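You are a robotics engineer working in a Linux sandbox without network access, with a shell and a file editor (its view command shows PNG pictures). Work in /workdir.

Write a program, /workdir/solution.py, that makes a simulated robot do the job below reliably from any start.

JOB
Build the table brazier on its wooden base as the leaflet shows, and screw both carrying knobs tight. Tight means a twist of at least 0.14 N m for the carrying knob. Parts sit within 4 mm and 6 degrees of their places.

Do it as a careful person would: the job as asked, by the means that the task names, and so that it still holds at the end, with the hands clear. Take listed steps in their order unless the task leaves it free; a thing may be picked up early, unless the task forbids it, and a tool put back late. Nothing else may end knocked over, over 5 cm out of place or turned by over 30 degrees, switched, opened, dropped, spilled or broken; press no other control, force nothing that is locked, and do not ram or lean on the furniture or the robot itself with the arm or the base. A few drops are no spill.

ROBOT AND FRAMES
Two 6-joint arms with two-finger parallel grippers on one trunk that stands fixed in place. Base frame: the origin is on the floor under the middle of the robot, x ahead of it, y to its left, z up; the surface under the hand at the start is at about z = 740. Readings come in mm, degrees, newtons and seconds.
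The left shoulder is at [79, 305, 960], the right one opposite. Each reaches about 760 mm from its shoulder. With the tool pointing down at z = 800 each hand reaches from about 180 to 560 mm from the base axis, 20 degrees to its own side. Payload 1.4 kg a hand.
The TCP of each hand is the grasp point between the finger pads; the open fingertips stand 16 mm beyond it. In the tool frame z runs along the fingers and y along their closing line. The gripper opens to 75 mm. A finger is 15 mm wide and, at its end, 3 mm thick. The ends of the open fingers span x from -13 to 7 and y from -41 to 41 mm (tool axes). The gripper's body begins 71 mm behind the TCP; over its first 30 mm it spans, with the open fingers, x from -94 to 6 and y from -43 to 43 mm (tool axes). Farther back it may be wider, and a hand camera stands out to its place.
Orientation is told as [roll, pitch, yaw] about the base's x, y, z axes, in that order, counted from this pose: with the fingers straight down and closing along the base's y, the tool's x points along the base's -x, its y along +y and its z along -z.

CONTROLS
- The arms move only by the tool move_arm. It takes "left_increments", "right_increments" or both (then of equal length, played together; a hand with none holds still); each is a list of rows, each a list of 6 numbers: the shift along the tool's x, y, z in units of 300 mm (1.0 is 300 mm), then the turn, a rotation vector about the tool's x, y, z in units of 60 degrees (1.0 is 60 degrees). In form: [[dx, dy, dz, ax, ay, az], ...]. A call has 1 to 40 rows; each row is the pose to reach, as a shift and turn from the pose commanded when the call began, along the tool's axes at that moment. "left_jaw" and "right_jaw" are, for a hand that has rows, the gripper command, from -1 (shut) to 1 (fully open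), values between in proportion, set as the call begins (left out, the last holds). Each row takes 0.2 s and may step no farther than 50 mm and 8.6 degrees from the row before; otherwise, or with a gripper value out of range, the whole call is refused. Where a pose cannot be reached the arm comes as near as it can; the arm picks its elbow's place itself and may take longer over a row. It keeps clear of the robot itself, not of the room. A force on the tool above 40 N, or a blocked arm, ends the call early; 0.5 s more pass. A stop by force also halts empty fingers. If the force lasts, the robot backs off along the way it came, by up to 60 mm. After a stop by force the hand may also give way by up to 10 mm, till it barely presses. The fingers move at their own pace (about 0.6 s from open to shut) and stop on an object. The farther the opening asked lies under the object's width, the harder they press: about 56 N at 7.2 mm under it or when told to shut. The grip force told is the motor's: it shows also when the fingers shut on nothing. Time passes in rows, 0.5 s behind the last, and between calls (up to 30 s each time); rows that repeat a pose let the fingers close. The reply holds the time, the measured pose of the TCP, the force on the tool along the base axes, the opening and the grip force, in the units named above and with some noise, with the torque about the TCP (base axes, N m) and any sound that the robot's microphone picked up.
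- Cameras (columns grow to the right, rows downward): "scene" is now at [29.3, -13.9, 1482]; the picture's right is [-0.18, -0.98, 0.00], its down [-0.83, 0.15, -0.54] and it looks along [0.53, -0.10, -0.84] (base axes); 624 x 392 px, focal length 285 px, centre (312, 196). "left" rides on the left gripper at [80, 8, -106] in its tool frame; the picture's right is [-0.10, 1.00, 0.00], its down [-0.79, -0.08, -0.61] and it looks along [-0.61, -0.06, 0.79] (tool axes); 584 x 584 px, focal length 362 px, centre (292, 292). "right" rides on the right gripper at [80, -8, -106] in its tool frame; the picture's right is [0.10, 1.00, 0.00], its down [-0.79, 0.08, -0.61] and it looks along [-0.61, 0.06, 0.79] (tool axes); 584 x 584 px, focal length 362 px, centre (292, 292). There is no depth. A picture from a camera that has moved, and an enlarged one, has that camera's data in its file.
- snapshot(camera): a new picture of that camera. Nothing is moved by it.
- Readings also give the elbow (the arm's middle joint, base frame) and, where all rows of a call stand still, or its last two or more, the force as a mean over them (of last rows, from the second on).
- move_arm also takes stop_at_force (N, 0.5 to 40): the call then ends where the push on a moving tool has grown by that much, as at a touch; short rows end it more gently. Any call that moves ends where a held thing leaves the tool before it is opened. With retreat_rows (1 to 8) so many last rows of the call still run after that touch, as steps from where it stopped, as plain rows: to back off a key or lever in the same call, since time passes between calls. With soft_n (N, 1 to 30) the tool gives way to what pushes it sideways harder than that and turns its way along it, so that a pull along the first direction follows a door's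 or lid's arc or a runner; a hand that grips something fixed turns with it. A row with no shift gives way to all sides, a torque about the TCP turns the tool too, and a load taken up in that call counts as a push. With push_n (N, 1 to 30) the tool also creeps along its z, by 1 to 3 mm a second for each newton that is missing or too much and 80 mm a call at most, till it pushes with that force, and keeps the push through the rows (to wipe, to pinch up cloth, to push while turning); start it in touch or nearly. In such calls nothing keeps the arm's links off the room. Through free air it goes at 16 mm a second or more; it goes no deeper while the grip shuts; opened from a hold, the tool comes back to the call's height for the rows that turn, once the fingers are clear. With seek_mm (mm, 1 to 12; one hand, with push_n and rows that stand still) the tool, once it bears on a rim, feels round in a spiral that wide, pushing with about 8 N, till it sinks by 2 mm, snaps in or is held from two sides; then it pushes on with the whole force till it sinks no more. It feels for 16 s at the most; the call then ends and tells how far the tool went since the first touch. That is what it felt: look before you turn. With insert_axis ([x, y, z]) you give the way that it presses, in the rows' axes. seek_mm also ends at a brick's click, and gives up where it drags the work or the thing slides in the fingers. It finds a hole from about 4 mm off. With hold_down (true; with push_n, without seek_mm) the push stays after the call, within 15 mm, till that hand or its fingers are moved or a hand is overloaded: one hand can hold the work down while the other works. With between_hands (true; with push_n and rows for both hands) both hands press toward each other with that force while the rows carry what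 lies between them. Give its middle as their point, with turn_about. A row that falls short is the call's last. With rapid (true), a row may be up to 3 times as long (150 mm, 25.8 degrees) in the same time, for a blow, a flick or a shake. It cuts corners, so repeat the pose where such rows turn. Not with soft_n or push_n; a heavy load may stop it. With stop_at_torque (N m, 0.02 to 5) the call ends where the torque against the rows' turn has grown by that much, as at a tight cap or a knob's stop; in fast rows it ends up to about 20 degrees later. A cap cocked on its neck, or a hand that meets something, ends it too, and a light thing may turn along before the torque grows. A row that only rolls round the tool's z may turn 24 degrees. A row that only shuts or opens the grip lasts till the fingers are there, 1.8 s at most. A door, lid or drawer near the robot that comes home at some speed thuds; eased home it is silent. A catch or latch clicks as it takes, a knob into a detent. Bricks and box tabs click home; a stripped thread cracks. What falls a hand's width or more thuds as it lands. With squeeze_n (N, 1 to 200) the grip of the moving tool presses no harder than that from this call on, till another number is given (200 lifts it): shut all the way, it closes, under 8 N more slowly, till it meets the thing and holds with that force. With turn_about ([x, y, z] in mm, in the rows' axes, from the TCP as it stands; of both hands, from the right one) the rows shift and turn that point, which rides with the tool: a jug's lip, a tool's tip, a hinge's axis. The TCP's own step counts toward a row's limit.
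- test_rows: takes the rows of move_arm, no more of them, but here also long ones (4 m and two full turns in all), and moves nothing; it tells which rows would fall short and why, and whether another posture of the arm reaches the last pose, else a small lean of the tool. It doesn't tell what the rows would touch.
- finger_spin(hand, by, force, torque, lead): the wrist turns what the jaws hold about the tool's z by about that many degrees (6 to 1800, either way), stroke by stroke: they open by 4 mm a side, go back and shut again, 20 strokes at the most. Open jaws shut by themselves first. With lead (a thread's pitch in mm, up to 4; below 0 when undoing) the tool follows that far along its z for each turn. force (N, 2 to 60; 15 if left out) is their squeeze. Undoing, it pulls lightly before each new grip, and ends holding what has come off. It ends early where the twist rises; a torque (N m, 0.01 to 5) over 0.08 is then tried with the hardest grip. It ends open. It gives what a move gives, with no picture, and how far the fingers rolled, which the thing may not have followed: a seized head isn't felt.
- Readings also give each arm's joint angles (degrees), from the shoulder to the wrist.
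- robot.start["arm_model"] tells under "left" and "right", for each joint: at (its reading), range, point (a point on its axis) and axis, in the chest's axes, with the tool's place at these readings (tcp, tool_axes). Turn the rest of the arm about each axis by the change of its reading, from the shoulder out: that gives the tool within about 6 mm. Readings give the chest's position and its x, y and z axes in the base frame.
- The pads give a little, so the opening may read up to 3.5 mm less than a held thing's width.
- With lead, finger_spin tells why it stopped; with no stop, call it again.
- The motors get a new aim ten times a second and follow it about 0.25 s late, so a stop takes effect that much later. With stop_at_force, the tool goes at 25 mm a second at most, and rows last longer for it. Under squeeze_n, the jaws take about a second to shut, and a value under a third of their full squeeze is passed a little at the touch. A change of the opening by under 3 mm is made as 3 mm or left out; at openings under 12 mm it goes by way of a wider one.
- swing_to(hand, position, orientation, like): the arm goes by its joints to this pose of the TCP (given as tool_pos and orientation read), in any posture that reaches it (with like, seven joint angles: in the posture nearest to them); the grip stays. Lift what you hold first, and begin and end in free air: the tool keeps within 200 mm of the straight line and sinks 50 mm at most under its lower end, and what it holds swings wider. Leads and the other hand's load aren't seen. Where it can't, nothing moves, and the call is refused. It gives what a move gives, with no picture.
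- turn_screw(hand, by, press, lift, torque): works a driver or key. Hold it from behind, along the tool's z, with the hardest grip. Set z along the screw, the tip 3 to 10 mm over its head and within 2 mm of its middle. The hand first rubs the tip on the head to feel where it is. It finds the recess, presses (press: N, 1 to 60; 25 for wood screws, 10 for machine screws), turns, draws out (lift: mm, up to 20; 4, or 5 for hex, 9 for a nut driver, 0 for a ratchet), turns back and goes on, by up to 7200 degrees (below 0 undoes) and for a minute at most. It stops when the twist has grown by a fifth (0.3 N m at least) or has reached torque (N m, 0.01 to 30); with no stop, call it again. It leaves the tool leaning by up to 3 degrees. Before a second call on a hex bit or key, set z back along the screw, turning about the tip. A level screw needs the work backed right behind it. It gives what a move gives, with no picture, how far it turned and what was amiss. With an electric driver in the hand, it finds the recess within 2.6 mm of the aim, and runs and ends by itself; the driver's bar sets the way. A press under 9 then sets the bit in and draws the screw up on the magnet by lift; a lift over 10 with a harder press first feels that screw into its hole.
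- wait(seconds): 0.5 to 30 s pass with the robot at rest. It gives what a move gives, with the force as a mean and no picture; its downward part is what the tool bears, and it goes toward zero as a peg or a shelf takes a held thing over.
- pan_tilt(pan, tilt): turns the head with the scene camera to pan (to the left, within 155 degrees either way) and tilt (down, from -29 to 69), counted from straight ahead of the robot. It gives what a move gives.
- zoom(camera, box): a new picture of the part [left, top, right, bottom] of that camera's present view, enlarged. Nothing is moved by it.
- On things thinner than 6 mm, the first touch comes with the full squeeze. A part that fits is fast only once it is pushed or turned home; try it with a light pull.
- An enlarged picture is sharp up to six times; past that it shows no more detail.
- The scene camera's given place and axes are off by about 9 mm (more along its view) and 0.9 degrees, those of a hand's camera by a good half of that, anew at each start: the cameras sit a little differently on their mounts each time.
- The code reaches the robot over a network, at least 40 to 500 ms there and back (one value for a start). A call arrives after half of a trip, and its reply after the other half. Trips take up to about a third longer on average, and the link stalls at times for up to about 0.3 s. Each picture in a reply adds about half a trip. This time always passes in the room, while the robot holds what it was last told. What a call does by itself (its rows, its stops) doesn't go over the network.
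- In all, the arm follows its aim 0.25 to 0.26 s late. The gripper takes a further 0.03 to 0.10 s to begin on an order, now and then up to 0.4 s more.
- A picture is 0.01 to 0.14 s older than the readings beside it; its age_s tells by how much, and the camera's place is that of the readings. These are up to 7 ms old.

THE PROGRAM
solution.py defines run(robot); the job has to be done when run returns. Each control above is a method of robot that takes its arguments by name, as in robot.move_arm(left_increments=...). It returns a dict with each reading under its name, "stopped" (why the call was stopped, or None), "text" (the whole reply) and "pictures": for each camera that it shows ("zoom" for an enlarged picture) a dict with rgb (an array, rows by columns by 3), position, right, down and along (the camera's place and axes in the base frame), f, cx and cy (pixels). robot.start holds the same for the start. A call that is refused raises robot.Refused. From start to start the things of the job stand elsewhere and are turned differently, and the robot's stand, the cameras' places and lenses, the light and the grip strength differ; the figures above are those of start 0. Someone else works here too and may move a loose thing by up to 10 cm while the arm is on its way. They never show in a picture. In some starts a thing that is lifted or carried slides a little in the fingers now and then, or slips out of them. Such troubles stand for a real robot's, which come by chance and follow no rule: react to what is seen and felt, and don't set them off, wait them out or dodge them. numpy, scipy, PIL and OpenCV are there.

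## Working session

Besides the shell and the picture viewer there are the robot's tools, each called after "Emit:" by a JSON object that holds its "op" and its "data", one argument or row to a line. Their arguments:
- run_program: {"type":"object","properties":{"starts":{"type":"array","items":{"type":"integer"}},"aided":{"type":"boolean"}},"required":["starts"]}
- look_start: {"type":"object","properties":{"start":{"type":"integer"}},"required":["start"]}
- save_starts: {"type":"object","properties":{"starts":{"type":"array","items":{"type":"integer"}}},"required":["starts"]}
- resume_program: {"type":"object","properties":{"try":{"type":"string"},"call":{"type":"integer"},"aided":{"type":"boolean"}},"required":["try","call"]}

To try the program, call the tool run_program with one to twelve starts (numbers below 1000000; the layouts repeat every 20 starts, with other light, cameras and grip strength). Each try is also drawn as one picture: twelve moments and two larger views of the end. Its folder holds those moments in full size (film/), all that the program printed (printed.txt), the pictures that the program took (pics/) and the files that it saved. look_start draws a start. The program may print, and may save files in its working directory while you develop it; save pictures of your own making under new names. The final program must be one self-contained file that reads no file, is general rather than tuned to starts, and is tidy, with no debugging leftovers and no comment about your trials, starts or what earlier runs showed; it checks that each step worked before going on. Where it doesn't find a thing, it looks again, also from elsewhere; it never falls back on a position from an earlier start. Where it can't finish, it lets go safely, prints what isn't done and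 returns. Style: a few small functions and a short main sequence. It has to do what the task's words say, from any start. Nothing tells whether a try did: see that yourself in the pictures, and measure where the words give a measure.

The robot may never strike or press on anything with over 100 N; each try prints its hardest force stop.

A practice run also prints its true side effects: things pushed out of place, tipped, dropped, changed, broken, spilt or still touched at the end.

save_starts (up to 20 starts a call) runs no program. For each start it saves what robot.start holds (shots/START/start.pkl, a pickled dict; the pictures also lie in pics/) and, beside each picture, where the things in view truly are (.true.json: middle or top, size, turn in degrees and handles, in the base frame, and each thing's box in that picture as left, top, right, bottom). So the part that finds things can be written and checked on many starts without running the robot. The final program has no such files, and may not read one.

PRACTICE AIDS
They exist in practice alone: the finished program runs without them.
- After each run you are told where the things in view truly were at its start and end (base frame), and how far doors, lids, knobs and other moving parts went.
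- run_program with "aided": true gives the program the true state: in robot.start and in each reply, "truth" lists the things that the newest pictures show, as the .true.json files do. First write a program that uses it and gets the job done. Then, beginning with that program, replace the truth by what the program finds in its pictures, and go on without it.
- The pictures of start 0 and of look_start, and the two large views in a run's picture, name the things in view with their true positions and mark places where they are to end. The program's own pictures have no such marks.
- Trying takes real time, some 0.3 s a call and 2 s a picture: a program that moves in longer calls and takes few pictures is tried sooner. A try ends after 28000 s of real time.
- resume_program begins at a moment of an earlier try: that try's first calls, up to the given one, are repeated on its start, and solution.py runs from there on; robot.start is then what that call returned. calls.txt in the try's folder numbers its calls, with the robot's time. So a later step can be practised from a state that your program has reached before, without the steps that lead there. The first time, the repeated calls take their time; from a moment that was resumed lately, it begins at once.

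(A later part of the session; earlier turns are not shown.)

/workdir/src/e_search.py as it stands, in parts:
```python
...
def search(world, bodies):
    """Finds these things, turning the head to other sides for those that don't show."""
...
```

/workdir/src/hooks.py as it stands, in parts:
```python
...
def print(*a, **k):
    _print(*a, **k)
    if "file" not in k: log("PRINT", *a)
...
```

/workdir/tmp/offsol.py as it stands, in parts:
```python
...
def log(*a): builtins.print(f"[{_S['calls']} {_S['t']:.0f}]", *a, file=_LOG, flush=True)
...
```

```bash
cd /workdir; cat src/f_steps.py
```

```text
# ---------------------------------------------------------------- the parts and their places

BRICK, END_PLATE, SIDE_PLATE, BAR, KNOB = ORDER = "firebrick", "end plate", "side plate", "grill bar", "carrying knob"
HALF_TURNS = [np.eye(4), turn("z", 180)]
PLATE_PLAY, BAR_PLAY = (0.7, 0.4, 0.3, 2, 0.2, 0.3), (0.7, 0.6, 0.4, 0.1, 0.2, 0.3)


class Part(Body):
    """side: the hand that fits it. grip: height of the TCP in it. Lifted by `rise` it is clear of its
    place; below `snag` nothing can catch it any more. play: how far it may lie off in its holder.
    turns: the turns that leave it the same."""

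    def __init__(self, name, shape, size, grip, rise, snag, play, turns=HALF_TURNS, bottom=0.0):
        super().__init__(name, shape, size, bottom)
        self.grip, self.rise, self.snag, self.play, self.turns = grip, rise, snag, play, turns
        self.width, self.upturned, self.done = size[1], False, False
        self.side = self.place = None

    def grasp(self, tilt):
        """The tool's pose in the part's frame. A fallen bar is taken with the fingertips."""
        return shift(z=9 if self.name == BAR and self.fallen is not None else self.grip) @ DOWN @ turn("y", tilt)

    def stand(self, upturned):
        """A knob that stands on its head is taken by its foot."""
        if upturned != self.upturned:
            self.shape, self.upturned = self.shape.placed(shift(z=37) @ turn("x", 180)), upturned
            self.width, self.grip = (22, 39) if upturned else (32, 36)


def make_parts():
    rolls = [T @ turn("x", roll) for T in HALF_TURNS for roll in range(-35, 36, 5)]
    spins = [turn("z", angle) for angle in range(0, 360, 15)]
    kinds = [
        ((BRICK, shape_of((YELLOW, [block(48.5, 27, 0, 22)])), (97, 54, 22), 24, 22, 2.4, (0.7, 0.7, 0.3, 0.3, 0.3, 0.4)),
         [(side, shift(-51 * side, v, 24)) for side in (1, -1) for v in (35, -35)]),
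        ((END_PLATE, end_plate_shape(), (172, 3, 84), 76, 22, 7, PLATE_PLAY),
         [(1, shift(u, 0, 24) @ turn("z", 90)) for u in (106, -106)]),
        ((SIDE_PLATE, side_plate_shape(), (240, 3, 62), 56, 75, 15, PLATE_PLAY),
         [(1, shift(0, v, 33)) for v in (74, -74)]),
        ((BAR, bar_shape(), (240, 10, 10), 2, 10, 10, BAR_PLAY, rolls, -5),
         [(-1, shift(0, 57.5 - 23 * k, 106)) for k in range(6)]),
        ((KNOB, knob_shape(), (32, 32, 37), 36, 15, 10, (0.7, 0.7, 2.5, 0.7, 0.7, 0.1), spins),
         [(side, shift(-150 * side, 0, 20.5) @ turn("z", 90 + 80 * side)) for side in (1, -1)])]
    for kind, places in kinds:
        for side, place in places:
            part = Part(*kind)
            part.side, part.place = side, place
            yield part


def make_things(world):
    world.base = world.add(Body("base", base_shape(), (350, 192, 30)))
    plate_rack = world.add(Body("plate rack", plate_rack_shape(), (140, 184, 30)))
    bar_rack = world.add(Body("bar rack", bar_rack_shape(), (160, 224, 27)))
    for part in make_parts():
        world.add(part)
    for k, plate in enumerate(parts_of(world, END_PLATE, SIDE_PLATE)):
        plate.holder, plate.rel = plate_rack, shift(0, 46 * k - 69, 10)
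    for k, bar in enumerate(parts_of(world, BAR)):
        bar.holder, bar.rel = bar_rack, shift(0, 40 * k - 100, 27)


def parts_of(world, *names):
    return [body for body in world.bodies if body.name in (names or ORDER)]


def loose_parts(world, *names):
    return [part for part in parts_of(world, *names) if part.holder is None]


def survey(world):
    """Finds everything that stands on the table and gives each hand the loose parts on its side."""
    search(world, world.contents(None))
    for name in (BRICK, KNOB):
        parts = [part for part in loose_parts(world, name) if part.fallen is None]
        leftmost_first = sorted(parts, key=lambda part: -world.pose(part)[1, 3])
        for part, (slot, upturned) in zip(parts, [(other.slot, other.upturned) for other in leftmost_first]):
            part.slot = slot
            part.stand(upturned)


def calibrate(world, arm):
    """Looks at the base from a few sides, which tells the filter the joints' offsets."""
    target = move(world.pose(world.base), (-60 * arm.side, 0, 25))
    for yaw, tilt in ((25, 15), (70, 0), (-10, 25), (45, 0)):
        axes = turn("z", -yaw * arm.side) @ DOWN @ turn("y", -tilt)
        arm.travel(pose(target) @ axes @ shift(60, 0, -140))
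        world.measure(arm.look(), world.base)
    arm.calibrated = True
    arm.go_home()


# ---------------------------------------------------------------- taking and setting down

def room(world, part, tool, opening):
    """How far the open hand is from the table and from all things but the part and what lies under it."""
    points, below = move(tool, hand_points(opening)), (*tool[:2, 3], TABLE + 5)
    under = [body for body in world.bodies if not isinstance(body, Part) and body.gap(world.pose(body), below) < 0]
    return min(world.gap(points, under + [part, part.holder]).min(), points[:, 2].min() - TABLE + 10)


def ease(world, arm, part, T, grasp, rise, opening):
    """How well the hand can hold the part at T and `rise` above it, by the joints' freedom and the room
    round it. Above 0 it is comfortable, below -6 impossible."""
    tool = T @ grasp
    score = min(arm.freedom(tool), arm.freedom(shift(z=rise) @ tool), 10) - 4
    return min(score, room(world, part, tool, opening) - 2) if score > -6 else score


def easiest(world, arm, part, poses, grasp, rise, opening):
    options = ((ease(world, arm, part, T, grasp, rise, opening), T) for T in poses)
    return max(options, key=lambda option: option[0] - 0.1 * lean_of(option[1]))


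def plan_grip(world, arm, part, goals=(), rise=25, least=0, least_later=0):
    """The tilt of the hand, the part's turn for the grip and the goal that suit each other best, if any do."""
    plans, now = [], world.pose(part)
    for tilt in {KNOB: [0], END_PLATE: range(-32, 17, 8)}.get(part.name, range(-24, 17, 8)):
        grasp = part.grasp(tilt)
        first, here = easiest(world, arm, part, [now @ S for S in part.turns], grasp, 24, part.width + 9)
        later, goal = easiest(world, arm, part, goals, grasp, rise, part.width + 3) if goals and first > least else (6, None)
        if first > least and later > least_later:
            score = min(first, later) + 0.2 * max(first, later) - 0.1 * (abs(tilt) + lean_of(here))
            plans.append((score, tilt, inv(now) @ here, goal))
    return max(plans, key=lambda plan: plan[0])[1:] if plans else None


def reach_for(world, arm, part, tilt, here, opening):
    """Looks twice on the way down and brings the open fingers round the part; gives the tool's aim."""
    def over(T, height):
        return T @ here @ shift(z=height) @ part.grasp(tilt)

    world.hands_away(but=[arm])
    arm.jaws(75)
    arm.travel(over(world.pose(part), 65))
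    T = world.locate(arm.look(), part, doubt=6)
    if part.holder is not world.base:
        arm.line(arm.drawn_in(over(T, part.middle[2] + part.half[2] - part.grip + 28)))
        T = world.locate(arm.look(), part)
    arm.jaws(opening)
    arm.settle(arm.drawn_in(over(T, 24)), 1.6)
    if part.holder is world.base:
        T = world.measure(arm.look(), world.base) @ part.rel
    if part.fallen is None:
        arm.settle(over(T, 0), 1.3, step=8)
    else:  # what it lies on may stop the fingers
        arm.settle(over(T, 7), 1.3, step=8)
        arm.line(over(T, -2), 4)
    return over(T, 0)


def pick(world, arm, part, tilt, here):
    tool = world.pose(part) @ here @ part.grasp(tilt)
    spare = next((s for s in (21, 15) if part.name != BAR and room(world, part, tool, part.width + s) > 4), 9)
    T = reach_for(world, arm, part, tilt, here, part.width + spare)
    arm.jaws(0)
    if not arm.grips(part.width):
        raise Trouble(f"a {part.name} was not gripped")
    off = between(arm.pose, T) * (1, 0, 1, 0, 1, 0)
    if part.fallen is None:
        part.source = part.holder, part.rel
    part.holder, part.rel, part.fallen = arm, twist(off) @ inv(part.grasp(tilt)), None
    arm.settle(arm.drawn_in(shift(z=30) @ arm.pose), 3, step=6)
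    check_hold(arm)


def check_hold(arm):
    if not arm.grips(arm.load.width):
        raise Trouble(f"a {arm.load.name} has left the fingers")


def look_past_load(arm):
    """Measures how the part lies between the fingers and gives the view with the part masked."""
    check_hold(arm)
    part, view = arm.load, arm.look()
    slip = 0.2 if part.name in (SIDE_PLATE, BAR) else 2  # the camera does not see their ends
    cov = spread(slip, 0.4, slip, 0.3, 0.75 * slip, 0.3)
    M, _, share = fit(view, part.shape.untinted().placed(part.rel), arm.mount, cov, view.mask)
    if share > FOUND:
        part.rel = inv(arm.mount) @ M @ part.rel
    view.mask = view.covered(part.shape.solids, arm.mount @ part.rel)
    return view


def let_go(arm):
    """Hands the part's weight over, opens the fingers a little and draws them up."""
    arm.relax()
    arm.jaws(arm.width + 9)
    arm.line(arm.drawn_in(shift(z=32) @ arm.aim()), 8)


def set_down(world, arm, spot):
    part = arm.load
    arm.travel(shift(z=25) @ spot @ inv(part.rel))
    look_past_load(arm)
    arm.settle(shift(z=8) @ spot @ inv(part.rel), 2)
    arm.line(shift(z=-4) @ spot @ inv(part.rel), 4)
    world.put(part, arm.pose @ part.rel, doubt=3)
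    let_go(arm)
    world.locate(arm.look(), part)


def free_spots(world, part, near, reserved):
    """Places on the table with room round them, those near a point first."""
    front, right, left = world.table
    grid = box(np.arange(max(front + 25, 245), 560, 10), np.arange(right + 90, left - 90, 10), [TABLE])
    options = []
    for yaw in (0, 90):
        points = grid[:, None] + move(turn("z", yaw), part.points)
        room = np.min([world.gap(points, without=[part])] + [body.gap(T, points) for body, T in reserved], 0).min(1)
        cost = norm(grid[:, :2] - near, axis=1) - 6 * np.minimum(room, 40)
        fits = (room > 14) & (points[..., 0].min(1) > front + 8)
        options += [(c, on_table(x, y, yaw)) for c, (x, y, _) in zip(cost[fits], grid[fits])]
    return [T for _, T in sorted(options, key=lambda option: option[0])][:450:3]


def set_aside(world, arm, near, reserved=()):
    """Sets the held part down on a free place near a point."""
    part = arm.load
    for spot in free_spots(world, part, near, reserved):
        score, T = easiest(world, arm, part, [spot @ S for S in part.turns], inv(part.rel), 25, part.width + 9)
        if score > 0:
            return set_down(world, arm, T)
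    raise Trouble(f"there is no room to set a {part.name} down")


def own_side(arm):
    return 330, 380 * arm.side


def relocate(world, arm, part, near, reserved):
    """Moves a loose part to a free place near a point; tells whether this hand could."""
    if plan_grip(world, arm, part, least=-4):
        for spot in free_spots(world, part, near, reserved):
            if plan := plan_grip(world, arm, part, [spot @ S for S in part.turns], least=-4, least_later=0):
                pick(world, arm, part, *plan[:2])
                set_down(world, arm, plan[2])
                return True
    return False


def in_the_way(world, part, reserved, margin=12):
    points = move(world.pose(part), part.points)
    return any(body.gap(T, points).min() < margin for body, T in reserved)


def move_aside(world, part, reserved):
    """Moves a loose part out of the reserved room and into reach of the hand that is to fit it.
    Where the fingers have no room, a neighbour is moved first."""
    own, other = world.arms[part.side], world.arms[-part.side]
    for _ in range(4):
        if plan_grip(world, own, part, least=-4) and not in_the_way(world, part, reserved):
            return
        moves = [(own, part, own_side(own), reserved)]
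        moves += [(arm, neighbour, own_side(arm), reserved) for neighbour in loose_parts(world) for arm in (own, other)
                  if neighbour is not part and in_the_way(world, neighbour, [(part, world.pose(part))], 26)]
        if not any(relocate(world, *args) for args in moves + [(other, part, (300, 0), [])]):
            break
    raise Trouble(f"there is no room for a {part.name}")


def turn_upright(world, knob):
    """Takes a knob that stands on its head by its foot and passes it to the other hand, which sets it down."""
    for giver in sorted(world.arms.values(), key=lambda arm: -arm.side * world.pose(knob)[1, 3]):
        if plan := plan_grip(world, giver, knob, least=-6):
            break
    else:
        raise Trouble(f"a fallen {KNOB} is out of reach")
    taker = world.arms[-giver.side]
    pick(world, giver, knob, *plan[:2])
    offered = shift(320, 0, 1020) @ turn("x", 90 * giver.side) @ turn("z", -100 * giver.side)
    giver.travel(offered)
    giver.settle(offered, 2)
    grasp = shift(z=1) @ turn("z", -90 * giver.side)
    T = offered @ knob.rel
    taker.jaws(60)
    taker.travel(T @ grasp @ shift(z=-45))
    for distance in (30, 12, 0):
        view = taker.look()
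        camera = world.camera(view)
        M, _, share = fit(view, knob.shape.untinted(), inv(camera) @ T, spread(5, 5, 5, 3, 3, 0.1), view.mask)
        if share < FOUND:
            raise Trouble(f"the {KNOB} is not to be seen in the other hand")
        T = camera @ M
        taker.settle(T @ grasp @ shift(z=-distance), 1.4, step=8)
    taker.jaws(0)
    if not taker.grips(32):
        raise Trouble(f"the {KNOB} was not taken over")
    knob.stand(upturned=False)
    knob.holder, knob.rel = taker, inv(knob.grasp(0))
    giver.jaws(40)
    giver.line(giver.aim() @ shift(z=-35))
    giver.go_home()
    set_aside(world, taker, (330, 250 * taker.side))


# ---------------------------------------------------------------- bringing things into reach

def sweep(world, body, way):
    """The room that a thing and its contents pass through when it slides along these poses."""
    corners = [world.pose(body)] + way
    poses = corners[:1] + [T for A, B in zip(corners, way) for T in steps(A, B, 20)]
    return [(body, T) for T in poses] + [(part, T @ part.rel) for T in poses for part in world.contents(body)]


def overhang(world, body, T):
    return max(0, world.table[0] - move(T, body.points)[:, 0].min())


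def find_way(world, body, goals):
    """A slide to the first of these goals that can be got to, straight or round a corner, past the base and the racks."""
    start, skip = world.pose(body), [body] + world.contents(body) + loose_parts(world)
    needed = min(12, *(world.gap(move(world.pose(b), b.points), skip).min() - 1 for b in [body] + world.contents(body)))
    for goal in goals:
        corners = [on_table(A[0, 3], B[1, 3], yaw_of(A)) for A, B in ((goal, start), (start, goal))]
        for way in [goal], [corners[0], goal], [corners[1], goal]:
            if overhang(world, body, goal) < 30 and all(world.gap(move(T, b.points), skip).min() > needed
                                                        for b, T in sweep(world, body, way)[::-1]):
                return way


def handle(world, arm, body, way):
    """Where on the base or a rack the hand can grip it for this slide, and how wide the grip is."""
    points, width = {"base": ([(-106 * arm.side, -33, 48)], 12), "bar rack": ([(-67, -108, 30), (67, -108, 30)], 16),
                     "plate rack": (box((-48, 48), (-77, -90), [32]), 24)}[body.name]
    options = []
    for point, tilt in product(points, (10, 20, 28, 34, 42)):
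        grasp = pose(point) @ turn("z", 90) @ DOWN @ turn("y", -tilt)
        tools = [T @ grasp for T in [world.pose(body), shift(z=25) @ world.pose(body)] + way]
        room = world.gap(move(tools[0], hand_points(width + 24)), [body] + loose_parts(world)).min()
        options.append((min(*map(arm.freedom, tools), room, 8) - 0.05 * tilt, grasp))
    score, grasp = max(options, key=lambda option: option[0])
    return (grasp, width) if score > -2.5 else None


def drag(world, body, goal, grasps):
    """Pulls on until the hands' readings tell that the gripped thing is at the goal."""
    aim = now = world.pose(body)
    for _ in range(4):
        way = steps(aim, aim @ twist(between(now, goal)), 9, 2)[:40]
        stopped, aim = world.move({arm: [T @ grasp for T in way] for arm, grasp in grasps.items()}), way[-1]
        seen = np.mean([between(goal, arm.pose @ inv(grasp)) for arm, grasp in grasps.items()], 0)
        now = goal @ twist(seen * (1, 1, 0, 0, 0, 1))
        if stopped or norm(seen[:2]) < 5:
            break
    world.put(body, now, doubt=6)
    for arm in grasps:
        arm.relax()


def slide(world, body, way, arms):
    """Grips the base or a rack with those hands that reach it and slides it along these poses."""
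    grips = {arm: grip for arm in arms if (grip := handle(world, arm, body, way))}
    if not grips:
        raise Trouble(f"the {body.name} is out of reach")
    world.hands_away(but=grips)
    for arm, (grasp, width) in grips.items():
        arm.jaws(width + 30)
        arm.travel(shift(z=50) @ world.pose(body) @ grasp)
        T = world.measure(arm.look(), body, doubt=6)
        arm.settle(arm.drawn_in(shift(z=25) @ T @ grasp), 2)
        arm.settle(T @ grasp, 1.5, step=8)
        arm.jaws(0)
        if not arm.grips(width):
            raise Trouble(f"the {body.name} was not gripped")
    grasps = {arm: inv(world.pose(body)) @ arm.pose for arm in grips}
    for goal in way:
        drag(world, body, goal, grasps)
    for arm, (grasp, width) in grips.items():
        arm.jaws(width + 24)
        arm.line(arm.drawn_in(shift(z=50) @ arm.aim()))
        world.measure(arm.look(), body)


def clear_way(world, body, way):
    reserved = sweep(world, body, way)
    for part in sorted(loose_parts(world), key=lambda part: (part.name != BRICK, -abs(world.pose(part)[1, 3]))):
        if body is world.base or in_the_way(world, part, reserved):
            move_aside(world, part, reserved)


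def stretch(world, T):
    """How far the hands have to reach for the farthest place on a base that stands at T."""
    return max(norm((T @ part.place)[:2, 3] - hub(part.side)[:2]) + 0.3 * part.rise for part in parts_of(world))


def bring_base(world):
    """Slides the base to where both hands can work on all of it."""
    def cost(T):
        return (max(stretch(world, T), 498) + 0.5 * overhang(world, base, T) + 0.4 * abs(yaw_of(T) + 87)
                + 0.03 * norm(between(world.pose(base), T)))

    base = world.base
    goals = [on_table(*goal) for goal in product(range(340, 450, 10), range(-40, 70, 10), range(-97, -81, 5))]
    for _ in range(4):
        way = find_way(world, base, sorted(goals, key=cost))
        if not way or cost(world.pose(base)) < cost(way[-1]) + 10:
            return
        clear_way(world, base, way)
        slide(world, base, way, world.arms.values())
    raise Trouble("the base did not slide into reach")


def bring_rack(world, arm, rack):
    """Slides a rack nearer, by no more than its last part needs."""
    def handy(T):
        return easiest(world, arm, last, [shift(x=10) @ T @ last.rel @ S for S in last.turns], last.grasp(0), 24, 0)[0] > 0

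    start, last = world.pose(rack), world.contents(rack)[-1]
    moves = sorted(product(range(10, 200, 10), range(-60, 101, 20), (-10, 0, 10)), key=lambda m: norm(m * np.array([1, 1, 2])))
    way = not handy(start) and find_way(world, rack, filter(handy, (shift(-dx, dy * arm.side) @ start @ turn("z", yaw) for dx, dy, yaw in moves)))
    if way and handle(world, arm, rack, way):
        clear_way(world, rack, way)
        rack.origin = start if rack.origin is None else rack.origin
        slide(world, rack, way, [arm])


def astray(world):
    """The racks that have been slid and are not back yet."""
    return [rack for rack in world.bodies
            if rack.origin is not None and norm(between(world.pose(rack), rack.origin)) > 25]


def return_racks(world):
    for _ in range(3):
        for rack in astray(world):
            way = find_way(world, rack, [shift(y=dy) @ rack.origin for dy in (0, 8, -8, 16, -16)]) or [rack.origin]
            slide(world, rack, way, [world.arms[1 if rack.name == "plate rack" else -1]])
```

```bash
cd /workdir; cat src/g_build.py; cat tmp/ed.py; cat dev/dry.py; cat dev/barerr.py; cat lg.sh tl.sh
```

```text
# ---------------------------------------------------------------- fitting the parts

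NUDGES = sorted(((i + j / 2, 0.87 * j) for i in range(-3, 4) for j in range(-2, 3)),
                key=lambda nudge: norm(np.multiply(nudge, (1, 1.4))))[:17]


def way_in(part, place, height):
    """Where the part is to be at this height over its place. A brick starts well clear of the end
    wall of its pocket and is then led down along that wall."""
    outward = np.interp(height, (10, 15), (8, -2.7)) if part.name == BRICK else 0
    return shift(outward * np.sign(place[0, 3]), 0, height) @ place


def lower(arm, base, place, top):
    """Lowers the part from `top` over its place until it is in or caught; gives the height left."""
    part = arm.load
    for height in np.linspace(top, -4.5, int(top / 9) + 2)[1:]:
        arm.line(base @ way_in(part, place, height) @ inv(part.rel), 3)
        left = between(base @ place, arm.pose @ part.rel)[2]
        if left > height + 9:
            break
    check_hold(arm)
    return left


def insert(world, arm, holder, place):
    """Lines the held part up by sight and lowers it; where it catches, lifts it and tries a little aside."""
    part = arm.load
    pitch = 1.6 if part.name == KNOB else 2.6
    arm.travel(world.pose(holder) @ way_in(part, place, part.rise + 18) @ inv(part.rel))
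    heights = (part.rise + 10, part.rise + 4)
    for nudge in NUDGES:
        aim = place @ shift(*np.multiply(nudge, pitch))
        for height in heights:
            T = world.measure(look_past_load(arm), holder)
            corners = move(part.rel, block(*part.half[:2], 0, 0))
            arm.settle(T @ way_in(part, aim, height) @ inv(part.rel), 0.43 * pitch, corners)
        left = lower(arm, T, aim, height)
        if left < part.snag:
            break
        heights = (left + 7 if part.name in (SIDE_PLATE, KNOB) else part.rise + 6,)
        arm.settle(T @ way_in(part, aim, heights[0] + 2) @ inv(part.rel), 3, step=6)
    else:
        raise Trouble(f"a {part.name} does not go into its place")
    part.holder, part.rel = holder, place @ shift(z=6 * (part.name == KNOB))
    let_go(arm)


def handiest(world, arm, holder, places):
    return max(places, key=lambda place: arm.freedom(world.pose(holder) @ place @ inv(arm.load.rel)))


def put_back(world, arm):
    """Returns the held part to its rack or to the table."""
    holder, place = arm.load.source
    if holder is None:
        set_aside(world, arm, own_side(arm))
    else:
        insert(world, arm, holder, handiest(world, arm, holder, [place @ S for S in arm.load.turns]))


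def fetch(world, part, goals):
    """Takes the part with a hand that can also put it in; gives that arm."""
    either = part.holder is None and part.name != KNOB
    arms = [world.arms[side] for side in (part.side, -part.side)[:1 + either]]
    for least in (0, 0, -3, -6):
        for arm in arms:
            if plan := plan_grip(world, arm, part, goals, part.rise + 10, least, max(least - 2, -6)):
                pick(world, arm, part, *plan[:2])
                return arm
        if part.holder is None and part.name in (BRICK, KNOB):
            move_aside(world, part, [])
        elif part.holder not in (None, world.base):
            bring_rack(world, arms[0], part.holder)
    raise Trouble(f"a {part.name} is out of reach")


def mount(world, part):
    places = [part.place @ S for S in HALF_TURNS[:1 if part.name == KNOB else 2]]
    arm = fetch(world, part, [world.pose(world.base) @ place for place in places])
    insert(world, arm, world.base, handiest(world, arm, world.base, places))
    arm.jaws(75)
    world.locate(arm.look(), part)


def crooked_bars(world, tolerance):
    """Measures the bars' lengthwise places from the head; gives those that have to be set anew."""
    world.hands_away()
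    world.look_over()
    view = world.zoom(world.pose(world.base) @ shift(z=70), 150)
    base = world.measure(view, world.base)
    for bar in parts_of(world, BAR):
        world.locate_in(view, base, bar, (10,) + BAR_PLAY[1:])
    return [bar for bar in parts_of(world, BAR) if abs(bar.rel[0, 3]) > tolerance]


# ---------------------------------------------------------------- screwing the knobs down

def roll_lag(arm):
    """Degrees by which the wrist's roll is held back from its clockwise turn."""
    return -between(arm.command, arm.told)[5]


def is_tight(arm, idle):
    """Grips hard and leads the wrist a few degrees on, which limits the twist to about 0.4 N m.
    idle: the lag and the torque that a freely running knob gives."""
    arm.jaws(0)
    if not arm.grips(32):
        raise Trouble(f"a {KNOB} has come off its stud")
    held = 0
    for _ in range(12):
        arm.roll([3 + idle[0] - roll_lag(arm)] * 2)
        held += roll_lag(arm) > idle[0] + 2 and arm.torque > idle[1] + 0.2
        if held == 2 or roll_lag(arm) < idle[0] + 0.9:
            break
    return held == 2


def begin_stroke(world, arm, knob):
    """Sets the open fingers round the knob; gives how far they can roll from there past the bars' ends."""
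    axis = reach_for(world, arm, knob, 0, np.eye(4), 44)[:3, 3] - (0, 0, knob.rel[2, 3] - knob.place[2, 3] - 3)
    square = yaw_of(world.pose(world.base)) + 90 + 90 * knob.side
    tools = [T for yaw in range(25, -26, -1) if arm.freedom(T := pose(axis) @ turn("z", square + yaw) @ DOWN) > 1][:46]
    if len(tools) < 12:
        raise Trouble(f"there is no room to turn a {KNOB}")
    arm.settle(tools[len(tools) // 2], 1)
    arm.roll([-(len(tools) // 2)])
    return len(tools) - 1


def tighten(world, knob):
    """Turns the knob in short strokes, with a grip so light that it slips at the stop, then makes it fast."""
    arm = world.arms[knob.side]
    stroke, felt = begin_stroke(world, arm, knob), []
    start = arm.command
    for k in range(int(4000 / stroke)):
        arm.roll([0, 0, stroke / 2, stroke], 29.7)
        felt.append((roll_lag(arm), arm.torque))
        arm.roll(np.linspace(0, between(arm.command, start)[5], 3), 38)
        idle = np.median(felt, 0)
        if k % 16 == 15 or k > 3 and felt[-1][0] > idle[0] + 0.5:
            if is_tight(arm, idle):
                let_go(arm)
                knob.rel = knob.place
                world.locate(arm.look(), knob)
                return knob.rel[2, 3] < knob.place[2, 3] + 3.5
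            arm.roll([0, 0, between(arm.command, start)[5]], 38)
    raise Trouble(f"a {KNOB} does not come tight")


# ---------------------------------------------------------------- the job

def get_ready(world):
    for arm in world.arms.values():
        arm.line(arm.home, 30)
        arm.find_camera()
    make_things(world)


def fit_all(world, name):
    for part in parts_of(world, name):
        if not part.done:
            if name != KNOB or part.holder is not world.base:
                mount(world, part)
            part.done = name != KNOB or tighten(world, part)


def true_bars(world, tolerance):
    for _ in range(4):
        crooked = crooked_bars(world, tolerance)
        if not crooked:
            return
        for bar in crooked:
            bar.done = False
        fit_all(world, BAR)
    raise Trouble("the grill bars do not lie evenly")


def build(world):
    """Does whatever is still left of the job."""
    if not world.table:
        survey(world)
        world.table = table_edges(world)
    for arm in world.arms.values():
        if not arm.calibrated:
            calibrate(world, arm)
    for knob in loose_parts(world, KNOB):
        if knob.upturned:
            turn_upright(world, knob)
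    if not world.contents(world.base):
        bring_base(world)
    for name in ORDER:
        fit_all(world, name)
        if name in (BAR, KNOB):
            true_bars(world, 3.3 if any(knob.holder for knob in parts_of(world, KNOB)) else 2.4)
    return_racks(world)
    if undone(world):
        raise Trouble("the last check failed")


def free_hands(world):
    """Lets go of what the hands only touch and puts back what they hold."""
    reply = world.robot.wait(seconds=0.5)
    for arm in world.arms.values():
        arm.note(reply)
        if arm.load and not arm.grips(arm.load.width):
            world.lay(arm.load, world.pose(arm.load))
        arm.relax()
        if not arm.load:
            arm.jaws(min(75, arm.width + 10))
    for arm in sorted(world.arms.values(), key=lambda arm: bool(arm.load)):
        if arm.load:
            put_back(world, arm)
        arm.go_home()


def undone(world):
    return ([f"a {part.name} is not {'tight' if part.name == KNOB else 'in its place'}"
             for part in parts_of(world) if not part.done] + [f"the {rack.name} is not back" for rack in astray(world)])


def leave(world):
    """Frees the hands, returns the racks and takes the hands away, as far as each of these can be done."""
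    for step in (free_hands, return_racks, World.hands_away):
        with suppress(Trouble):
            step(world)


def carry_on(world):
    for attempt in range(12):
        try:
            if attempt:
                free_hands(world)
                survey(world)
            build(world)
            break
        except Trouble as trouble:
            print("Setback:", trouble)
    leave(world)
    print("Not done: " + "; ".join(undone(world)) if undone(world) else "The brazier is built and both knobs are tight.")


def run(robot):
    world = World(robot)
    get_ready(world)
    carry_on(world)
def sub(f,a,b,n=1):
    s=open('/workdir/src/'+f).read(); assert s.count(a)>=1,(f,a); open('/workdir/src/'+f,'w').write(s.replace(a,b) if n==0 else s.replace(a,b,n))
def cut(f,a,b,new):
    s=open('/workdir/src/'+f).read(); i=s.index(a); j=s.index(b,i) if b else len(s); open('/workdir/src/'+f,'w').write(s[:i]+new+s[j:])
# kinematic dry run of the planning with ideal arms and perfect sight
import sys,pickle,inspect,time; sys.path.insert(0,'/workdir/dev')
import os,glob,numpy as np
from multiprocessing import Pool
g={}
exec(''.join(open(f).read() for f in sorted(glob.glob('/workdir/src/[a-g]_*.py'))),g); globals().update(g)
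np.set_printoptions(precision=0,suppress=True,linewidth=200)
L=pickle.load(open('/workdir/dev/layouts.pkl','rb'))
START=pickle.load(open('/workdir/shots/0/start.pkl','rb'))
class R: Refused=KeyError; start=START
notes=[]
def ctx():
    st=inspect.stack(0); fs=[f.function for f in st]
    part=next((f.frame.f_locals.get('part') or f.frame.f_locals.get('knob') for f in st if f.function in('pick','insert','set_down','tighten','mount','right_knob')),None)
    return [f for f in fs if f in('pick','insert','set_down','tighten','slide','drag','calibrate','go_home','travel','let_go','right_knob','hand_over')][::-1],part
def wmove(w,ways,**jaws):
    for arm,way in ways.items():
        if (j:=jaws.get(arm.name+'_jaw')) is not None: arm.width=max((j+1)*37.5,3) if j>-1 else 3
        for T in way:
            x=between(arm.command,T)
            if norm(x[:3])>50 or norm(x[3:5])>.3 and norm(x[3:])>8.6: notes.append(('step',ctx()[0],x))
            arm.command=arm.told=T
            fr=arm.freedom(T)
            if fr<-2.5: c,p=ctx(); notes.append(('reach',arm.name,c,p and p.name,round(fr)))
            P=move(T,hand_points(max(arm.width,arm.load.width if arm.load else 0)))
            if P[:,2].min()<TABLE+1: notes.append(('table',ctx()[0]))
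            for b in w.bodies:
                if isinstance(b.holder,Arm): continue
                B=w.pose(b); k=b.gap(B,P)<(20 if b is w.base else 0)
                if k.any() and b.shape.inside(move(inv(B),P[k])).any():
                    c,p=ctx()
                    if b is not p and 'drag' not in c and not (b is w.base and p and p.name==BRICK and c==['insert']) and not ('slide' in c and arm.width<4): notes.append(('hit',arm.name,c,p and p.name,b.name))
World.move=wmove
World.measure=lambda w,v,b,doubt=1,without=None,least=0:w.pose(b)
World.locate=lambda w,v,b,doubt=1:w.pose(b)
Arm.look=lambda a:None; Arm.grips=lambda a,w:True
g['look_past_load']=lambda a:None; g['true_bars']=lambda w,t:None
def tighten(w,knob):
    a=w.arms[knob.side]; s=g['begin_stroke'](w,a,knob); notes.append(('stroke',s)); g['let_go'](a); return True
g['tighten']=tighten
_slide=g['slide']
def slide(w,b,way,arms):
    s=w.pose(b); hs=[g['handle'](w,a,b,way) for a in arms]
    notes.append(('SLIDE',b.name,len(way),(way[-1]-s)[:2,3].round().tolist() if b is not w.base else (way[-1][:2,3].tolist(),round(yaw_of(way[-1])),round(g['stretch'](w,way[-1]))),[h and round(np.degrees(np.arccos(-h[0][2,2]))) for h in hs],len(w.contents(b))))
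    return _slide(w,b,way,arms)
g['slide']=slide
_pick=g['pick']
def pk(w,a,p,tilt,here):
    T=w.pose(p)@here@p.grasp(tilt); f=min(a.freedom(T),a.freedom(shift(z=24)@T))
    if f<4 or abs(tilt)>24: notes.append(('pk',p.name[:3],tilt,round(f),round(np.degrees(np.arccos(min(1,here[2,2]))))))
    return _pick(w,a,p,tilt,here)
g['pick']=pk
_ins=g['insert']
def ins(w,a,h,place):
    T=w.pose(h)@place@inv(a.load.rel); f=min(a.freedom(T),a.freedom(shift(z=a.load.rise+10)@T))
    if f<3: notes.append(("in",a.load.name[:3],round(f)))
    return _ins(w,a,h,place)
g['insert']=ins
_sd=g['set_down']; cnt=[0]
def sd(*a): cnt[0]+=1; return _sd(*a)
g['set_down']=sd
def make(seed):
    rng=np.random.default_rng(seed); t=L[seed%20]; amp=0 if seed<20 else 1
    w=World(R); make_things(w); w.table=(max(t['table'][0],190)+8,-640,620)
    for a in w.arms.values(): a.calibrated=True; a.command=a.told=a.home
    for b in w.contents(None): w.put(b,on_table(5000,0,0))
    ps=[t['base'],t['plate rack'],t['bar rack']]+(t['bricks']+[(340,-300,0)])[:4]+(t['knobs']+[(330,-60,0)])[:2]
    for b,p in zip(w.contents(None),ps):
        for k in range(3000):
            T=on_table(*(np.array(p)+(amp*(1+k/30)+k/10*(not amp))*rng.normal(size=3)*((10,15,5) if b.name not in ORDER else (20,40,40)))); w.put(b,T)
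            pts=np.vstack([move(w.pose(c),c.points) for c in [b]+w.contents(b)])
            if b.name not in ORDER and not amp or w.gap(pts,[b]+w.contents(b)).min()>13 and pts[:,0].min()>w.table[0] and (b.name not in ORDER or T[0,3]<460): break
    for name in (BRICK,KNOB):
        parts=loose_parts(w,name)
        for part,slot in zip(parts,sorted((p.slot for p in parts),key=lambda s:-w.x[s[1]])): part.slot=slot
    return w
def one(seed):
    notes.clear(); cnt[0]=0; w=make(seed); t=time.process_time()
    try: g['build'](w); w.hands_away(); res='ok'
    except Trouble as e: res='FAIL '+str(e)
    out=[]
    for n in map(str,notes):
        n=n.replace("'","")
        if n not in out and not (n.startswith('(stroke') and int(n[9:-1])>28): out.append(n)
    return f'{seed} {res} moved {cnt[0]} {time.process_time()-t:.0f}s '+' '.join(out)
if __name__=='__main__':
    with Pool() as p:
        for r in p.imap(one,range(int(sys.argv[1]),int(sys.argv[2]))): print(r[:int(os.environ.get('W',520))],flush=True)
import re,glob,sys,numpy as np
np.set_printoptions(precision=2,suppress=True,linewidth=160)
rows=[]
for f in sorted(sum((glob.glob(f'runs/{r}_*/log.txt') for r in sys.argv[1:]),[])):
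    cur={}; tilt=0
    for l in open(f):
        if m:=re.search(r'\] pick +\w+ grill bar (-?\d+) \[([^]]*)\]',l): tilt=int(m[1]); bar=True; again=len(cur)==6 and 'seen' in globals() and seen==f
        elif '] pick' in l: bar=False
        if m:=re.search(r'-> pick \S+ \[([^]]*)\]',l): off=np.array(m[1].split(),float)
        if m:=re.search(r'settle .*bias \[([^]]*)\]',l): bias=np.array(m[1].split(),float)
        if m:=re.search(r'\] lower \w+ \[[^]]*\] \[([^]]*)\]',l): flip=abs(float(m[1].split()[3]))>90
        if (m:=re.search(r'-> lower \S+ \[([^]]*)\] aim \[([^]]*)\]',l)) and bar:
            k=round((57.5-float(m[2].split()[1]))/23); s=-1 if flip else 1
            cur[k]=[s*float(m[1].split()[0]),tilt,s*bias[0],bias[2],s,again]
        if m:=re.search(r'> crooked_bars \d \[\[([^]]*)\]',l):
            seen=f; e=np.array(m[1].split(','),float)
            for k,v in cur.items():
                if v: rows.append([e[k],*v,k]); cur[k]=None
R=np.array(rows,float)
for name,r in (('first',R[R[:,6]==0]),('again',R[R[:,6]==1])):
    print(name,len(r),'err mean/sd',r[:,0].mean().round(2),r[:,0].std().round(2),'resid mean/sd',r[:,1].mean().round(2),r[:,1].std().round(2),'diff sd',(r[:,0]-r[:,1]).std().round(2))
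    A=np.c_[r[:,1:6],np.ones(len(r))]; c=np.linalg.lstsq(A,r[:,0],rcond=None)[0]; print(' coef resid,tilt,biasx,biasz,flip,1',c,'left',(r[:,0]-A@c).std().round(2))
#!/bin/sh
# usage: lg.sh RUNDIR pattern before after
grep -n -m${5:-1} -B${3:-12} -A${4:-3} "$2" /workdir/runs/$1/log.txt | cut -d- -f2- | sed -E 's/ sd \[[^]]*\]//; s/ +/ /g; s/\[ /[/g' | cut -c1-170
#!/bin/sh
R=${1:-$(ls /workdir/runs | tail -1)}; echo $R
grep "DROP\|TRUE\|TEXT\|STOP\|Error\|> find_\|RECOV\|SETBACK\|> pick\|> mount\|> lower\|Trouble" /workdir/runs/$R/log.txt | awk '!/TRUE/ || !s[substr($0,index($0,"]"))]++' | sed -E 's/ +/ /g; s/\[ /[/g; s/([0-9]\.[0-9])[0-9]+/\1/g' | cut -c1-140
```

```bash
cd /workdir; ls runs | tail -16 | tr '\n' ' '; echo; ./lg.sh 034_start56 "TROUBLE" 48 6 | cut -c1-150; ./lg.sh 034_start63 "STOP\|TROUBLE" 14 3
```

```text
032_start52 033_start52 034_start52 034_start53 034_start55 034_start56 034_start57 034_start63 034_start65 034_start66 034_start67 034_start68 034_start69 034_start70 035_start0 036_start0 
[641 1048] fit 195 n=72 share 0.53 w 2384 d [0.6 1.7 1.3 0.5 0.2 0.5] 1.1s
[641 1048] fit 196 n=1 share 0.72 w 139 d [-0. -0.1 -0.1 0. 0. -0.1] 0.0s
[644 1053] settle 2 err [-0.2 -0.1 0.2 0.1 0. -0.2] bias [1.7 -0.2 2. -0. 0.3 -0.2] q [55. 38. 64. 74. 2. -37.]
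[645 1053] fit 197 n=72 share 0.56 w 2056 d [1.1 2. 1.5 0.6 0.1 -0.2] 1.2s
[646 1056] settle 1 err [0. 0.2 -1.1 -0.1 0. -0.5] bias [1.7 -0.2 2. -0. 0.3 -0.2] q [55. 40. 67. 69. 2. -37.]
[649 1060] settle 2 err [1.4 0.7 3.7 -0.5 0.5 -0.2] bias [0.1 -1.3 -4.6 0.5 -0.3 -0. ] q [55. 38. 63. 75. 2. -37.]
[649 1060] -> pick 9.2 [0.4 0. -2.7 0. -0. 0. ]
[649 1060] insert right base [0. -58. 106. 180.]
[651 1062] fit 198 n=1 share 0.74 w 51 d [-0. 0.1 0. -0. 0. 0.2] 0.3s
[651 1062] fit 199 n=71 share 0.58 w 1470 d [0.1 1.1 1.2 0.4 0.1 -0.1] 1.0s
[657 1068] settle 6 err [0.5 0.3 1.2 -0.2 0.2 0.1] bias [-0.2 0.1 -3.3 0.1 -0.2 0.1] q [54. 42. 58. 79. -2. -38.]
[658 1068] fit 200 n=1 share 0.75 w 51 d [0. 0. 0. 0. -0. -0.1] 0.3s
[658 1068] fit 201 n=71 share 0.58 w 1402 d [-0.6 0.4 0.9 0.2 0.6 -0.1] 1.0s
[660 1072] settle 2 err [-0.4 0.4 0.7 -0.3 -0. -0.2] bias [-0.4 -1. -4.3 0.3 -0.4 -0. ] q [53. 42. 59. 77. -3. -38.]
[660 1072] lower right [371. 29. 741. -87.] [0. -58. 106. 180.] 14
[662 1075] -> lower 0.9 [-0.6 0.6 0.9 0.2 -0. 0.2] aim [0. -57.5]
[667 1080] fit 202 n=72 share 0.53 w 1897 d [-0.1 0.6 1.8 0.5 0. -0. ] 1.0s
[667 1080] fit 203 n=1 share 0.72 w 131 d [-0. 0.2 -0. -0. 0. 0.1] 0.2s
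[667 1080] -> mount [-0. 0.2 -0. -0. 0. 0.1]
[667 1080] crooked_bars 2.4
[671 1089] fit 204 n=72 share 0.60 w 3399 d [-2.2 -0.4 1. 0.3 -0.1 -0.3] 1.3s
[671 1089] fit 205 n=1 share 0.72 w 166 d [0.5 -0. -0. -0. 0. 0. ] 0.2s
[671 1089] fit 206 n=1 share 0.68 w 164 d [-0.1 -0.1 -0. -0. 0. 0.1] 0.2s
[671 1089] fit 207 n=1 share 0.48 w 167 d [-0.3 -0. -0.1 0. 0. -0. ] 0.2s
[671 1089] fit 208 n=1 share 0.55 w 166 d [-0.2 -0.1 -0. 0. 0. 0. ] 0.3s
[671 1089] fit 209 n=1 share 0.66 w 167 d [0.1 -0.1 -0. 0. 0. 0.1] 0.2s
[671 1089] fit 210 n=1 share 0.61 w 167 d [-1.4 0.1 -0.1 0. 0. 0.1] 0.2s
[671 1089] -> crooked_bars 0 [[-1.1, 1.5, 0.3, 1.1, 1.8, 1.4], [-0.5, -0.2, 0.2, -0.5, 0.1, -0.3], [-0.2, -0.3, -0.1, -0.0, -0.2, -0.1]]
[671 1089] CHECKPOINT carrying knob 671
[671 1089] mount carrying knob
[671 1089] pick left carrying knob 0 [0. 0. 0. 0.]
[674 1099] fit 211 n=2 share 0.66 w 218 d [0.8 -1.2 -0. 0. 0. 0.1] 0.3s
[676 1101] fit 212 n=2 share 0.66 w 228 d [-0.5 0.1 0.4 0. 0. -0. ] 0.3s
[681 1106] settle 4 err [-0.2 -0.1 -1.2 0. 0.1 -0.3] bias [-16.3 -11.4 14. -0.5 -0.2 -0.3] q [-2. 25. 102. 48. -0. -15.]
[686 1110] settle 5 err [0.9 0.1 -1. -0.2 0.2 -0.1] bias [-15.2 -10.8 14. -0.2 -0.5 0.1] q [-2. 29. 103. 43. -0. -15.]
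[688 1114] settle 1 err [1.5 0.4 1.8 0. 0.1 -0. ] bias [-15.2 -10.8 14. -0.2 -0.5 0.1] q [-2. 24. 102. 49. -1. -15.]
[688 1114] -> pick 30.4 [0.3 0. -36.8 0. 0.1 0. ]
[688 1114] insert left base [-150. 0. 20. 170.]
[690 1119] fit 213 n=2 share 0.61 w 91 d [0.2 0. -1. 0. 0.1 -0. ] 0.2s
[690 1119] fit 214 n=72 share 0.58 w 499 d [1.6 -3.6 -0. 0.2 -0.1 0.1] 0.7s
[699 1127] settle 9 err [-0.1 -0.1 -1.3 0.1 -0. -0.1] bias [4. -18.2 14. 0.2 -0.5 0. ] q [-16. 20. 105. 51. -1. -97.]
[700 1127] fit 215 n=2 share 0.45 w 91 d [0. -0. -0.1 0. 0.1 0. ] 0.2s
[700 1127] fit 216 n=72 share 0.48 w 513 d [0.7 -2.3 0.3 0.5 0. -0.3] 0.6s
[709 1135] settle 9 err [-0.7 -0.4 -1.8 -0.2 0. -0.3] bias [3.4 -17.5 14. 0.1 -0.3 -0.2] q [-16. 20. 106. 49. -1. -97.]
[709 1135] lower left [367. 29. 740. -88.] [-150. 0. 20. 170.] 19
[712 1140] -> lower 7.3 [0.4 0.9 7.3 0.3 -0.1 0.2] aim [-150. 0.]
[717 1146] fit 217 n=74 share 0.38 w 749 d [0.2 -0.5 0.1 0.2 0. 0.1] 0.9s
[717 1146] fit 218 n=2 share 0.05 w 191 d [-0.3 0.2 -1.1 -0. 0. -0. ] 0.3s
508:[717 1146] TROUBLE in mount a carrying knob is not on the base
[717 1146] PRINT Setback: a carrying knob is not on the base
[717 1146] CHECKPOINT recover 717
[717 1146] free_hands 
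[723 1160] survey 
[725 1162] find base 0.5
[726 1162] fit 219 n=72 share 0.61 w 3401 d [-0.6 1.3 1. 0.2 -0.1 -0.3] 1.2s
[628 1044] mount carrying knob
[628 1044] pick left carrying knob 0 [0. 0. 0. -165.]
[631 1056] fit 201 n=2 share 0.60 w 216 d [1.7 -5.7 1.7 -0.1 0. -0. ] 0.3s
[632 1058] TEXT left hand out of reach, approached as far as the arm can: row 3 (row 3: the arm would meet the robot's body; short by 6.0 mm and 0.0 degrees)
[633 1058] fit 202 n=2 share 0.53 w 225 d [-0.7 0. 1.8 -0.1 0. -0.1] 0.3s
[635 1061] TEXT left hand out of reach, approached as far as the arm can: row 1 (row 1: the arm would meet the robot's body; short by 9.0 mm and 1.0 degrees)
[636 1062] TEXT left hand out of reach, approached as far as the arm can: row 1 (row 1: the arm would meet the robot's body; short by 30.0 mm and 3.0 degrees)
[637 1062] TEXT left hand out of reach, approached as far as the arm can: row 1 (row 1: the arm would meet the robot's body; short by 29.0 mm and 3.0 degrees)
[638 1063] TEXT left hand out of reach, approached as far as the arm can: row 1 (row 1: the arm would meet the robot's body; short by 30.0 mm and 3.0 degrees)
[639 1064] TEXT left hand out of reach, approached as far as the arm can: row 1 (row 1: the arm would meet the robot's body; short by 31.0 mm and 3.0 degrees)
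[640 1065] TEXT left hand out of reach, approached as far as the arm can: row 1 (row 1: the arm would meet the robot's body; short by 31.0 mm and 3.0 degrees)
[641 1065] TEXT left hand out of reach, approached as far as the arm can: row 1 (row 1: the arm would meet the robot's body; short by 30.0 mm and 3.0 degrees)
[642 1066] TEXT left hand out of reach, approached as far as the arm can: row 1 (row 1: the arm would meet the robot's body; short by 30.0 mm and 3.0 degrees)
[643 1067] TEXT left hand out of reach, approached as far as the arm can: row 1 (row 1: the arm would meet the robot's body; short by 31.0 mm and 3.0 degrees)
466:[643 1067] TROUBLE in pick something is in the way of the left hand
[643 1067] TROUBLE in mount something is in the way of the left hand
[643 1067] PRINT Setback: something is in the way of the left hand
[643 1067] CHECKPOINT recover 643
```

```bash
cd /workdir; python dev/barerr.py 034 022; grep -h "> crooked_bars" runs/034_start52/log.txt runs/034_start66/log.txt runs/034_start68/log.txt| cut -c1-90
```

```text
first 120 err mean/sd 0.89 1.68 resid mean/sd 0.07 0.86 diff sd 1.36
 coef resid,tilt,biasx,biasz,flip,1 [ 1.16  0.01  0.06  0.05 -0.52  0.52] left 1.35
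again 51 err mean/sd 0.11 1.77 resid mean/sd -0.07 0.89 diff sd 1.31
 coef resid,tilt,biasx,biasz,flip,1 [ 1.38 -0.04 -0.12 -0.08  0.05 -0.05] left 1.24
[679 1128]   -> crooked_bars 3 [[-0.7, -0.1, 0.4, -2.5, -2.9, -2.7], [0.1, -0.6, 0.5, 0.1,
[772 1264]   -> crooked_bars 1 [[-0.4, 0.4, 0.7, 2.7, 2.1, 1.8], [0.2, -0.5, 0.6, 0.2, 0.2
[801 1317]   -> crooked_bars 1 [[-0.5, 0.4, 0.6, -2.4, 2.4, 1.0], [0.2, -0.5, 0.6, 0.6, 0.
[837 1376]   -> crooked_bars 1 [[-0.6, 0.0, 0.4, -1.9, 2.5, 2.0], [0.2, -0.4, 0.7, 0.6, 0.
[882 1444]   -> crooked_bars 1 [[-0.6, 0.8, 0.3, -2.4, 0.8, 2.5], [0.3, -0.3, 0.8, 0.6, -0
[911 1496]   -> crooked_bars 1 [[-0.6, 0.7, 0.4, -2.4, 0.9, 1.2], [0.3, -0.3, 0.8, 0.7, -0
[942 1550]   -> crooked_bars 0 [[-0.5, 0.5, 0.5, 1.2, 0.5, 0.9], [0.3, -0.2, 0.9, 0.5, -0.
[1402 2261]   -> crooked_bars 0 [[-0.4, 0.5, 0.6, 1.5, 0.6, 1.0], [0.4, -0.2, 0.9, 0.6, 0.
[670 1174]   -> crooked_bars 2 [[-0.0, -0.1, -0.6, -0.1, 2.6, 2.6], [-0.2, -0.4, 0.4, -0.4
[730 1270]   -> crooked_bars 0 [[-0.0, -0.1, -0.6, -0.0, 1.2, 1.9], [-0.3, -0.5, 0.5, -0.4
[1178 1973]   -> crooked_bars 0 [[0.0, -0.3, -1.1, -0.2, 1.5, 1.8], [-0.2, -0.5, 0.5, -0.3
[701 1150]   -> crooked_bars 4 [[2.4, 0.8, 3.0, 1.7, 3.9, 2.8], [-0.3, -0.4, -0.1, -0.2, 0
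[821 1323]   -> crooked_bars 0 [[0.3, 0.9, -0.9, 2.0, 1.6, 1.2], [-0.4, -0.4, -0.0, -0.2, 
[1247 1949]   -> crooked_bars 0 [[0.2, 0.8, -0.9, 2.0, 1.9, 1.4], [-0.5, -0.4, -0.1, -0.3,
```

```bash
cd /workdir; cat > dev/reseat.py <<'E'
import re,glob,sys,numpy as np
rows=[]
for f in sorted(sum((glob.glob(f'runs/{r}_*/log.txt') for r in sys.argv[1:]),[])):
    prev=None; out=[]
    for l in open(f):
        if m:=re.search(r'\] crooked_bars +(\S+)',l): tol=float(m[1])
        if m:=re.search(r'> crooked_bars \d \[\[([^]]*)\]',l):
            e=np.array(m[1].split(','),float)
            if prev is not None:
                for k in range(6):
                    if abs(prev[k])>ptol+.04: rows.append((prev[k],e[k])); out.append(f'{k}:{prev[k]}>{e[k]}')
            prev,ptol=e,tol
    print(f[5:16],*out)
R=np.array(rows); print(len(R),np.polyfit(R[:,0],R[:,1],1),R[:,1].std())
E
python dev/reseat.py 022 034; grep -n "mount grill bar" runs/034_start52/log.txt | head -12
```

```text
022_start52
022_start53Traceback (most recent call last):
  File "/workdir/dev/reseat.py", line 12, in <module>
    prev,ptol=e,tol
                ^^^
NameError: name 'tol' is not defined
```

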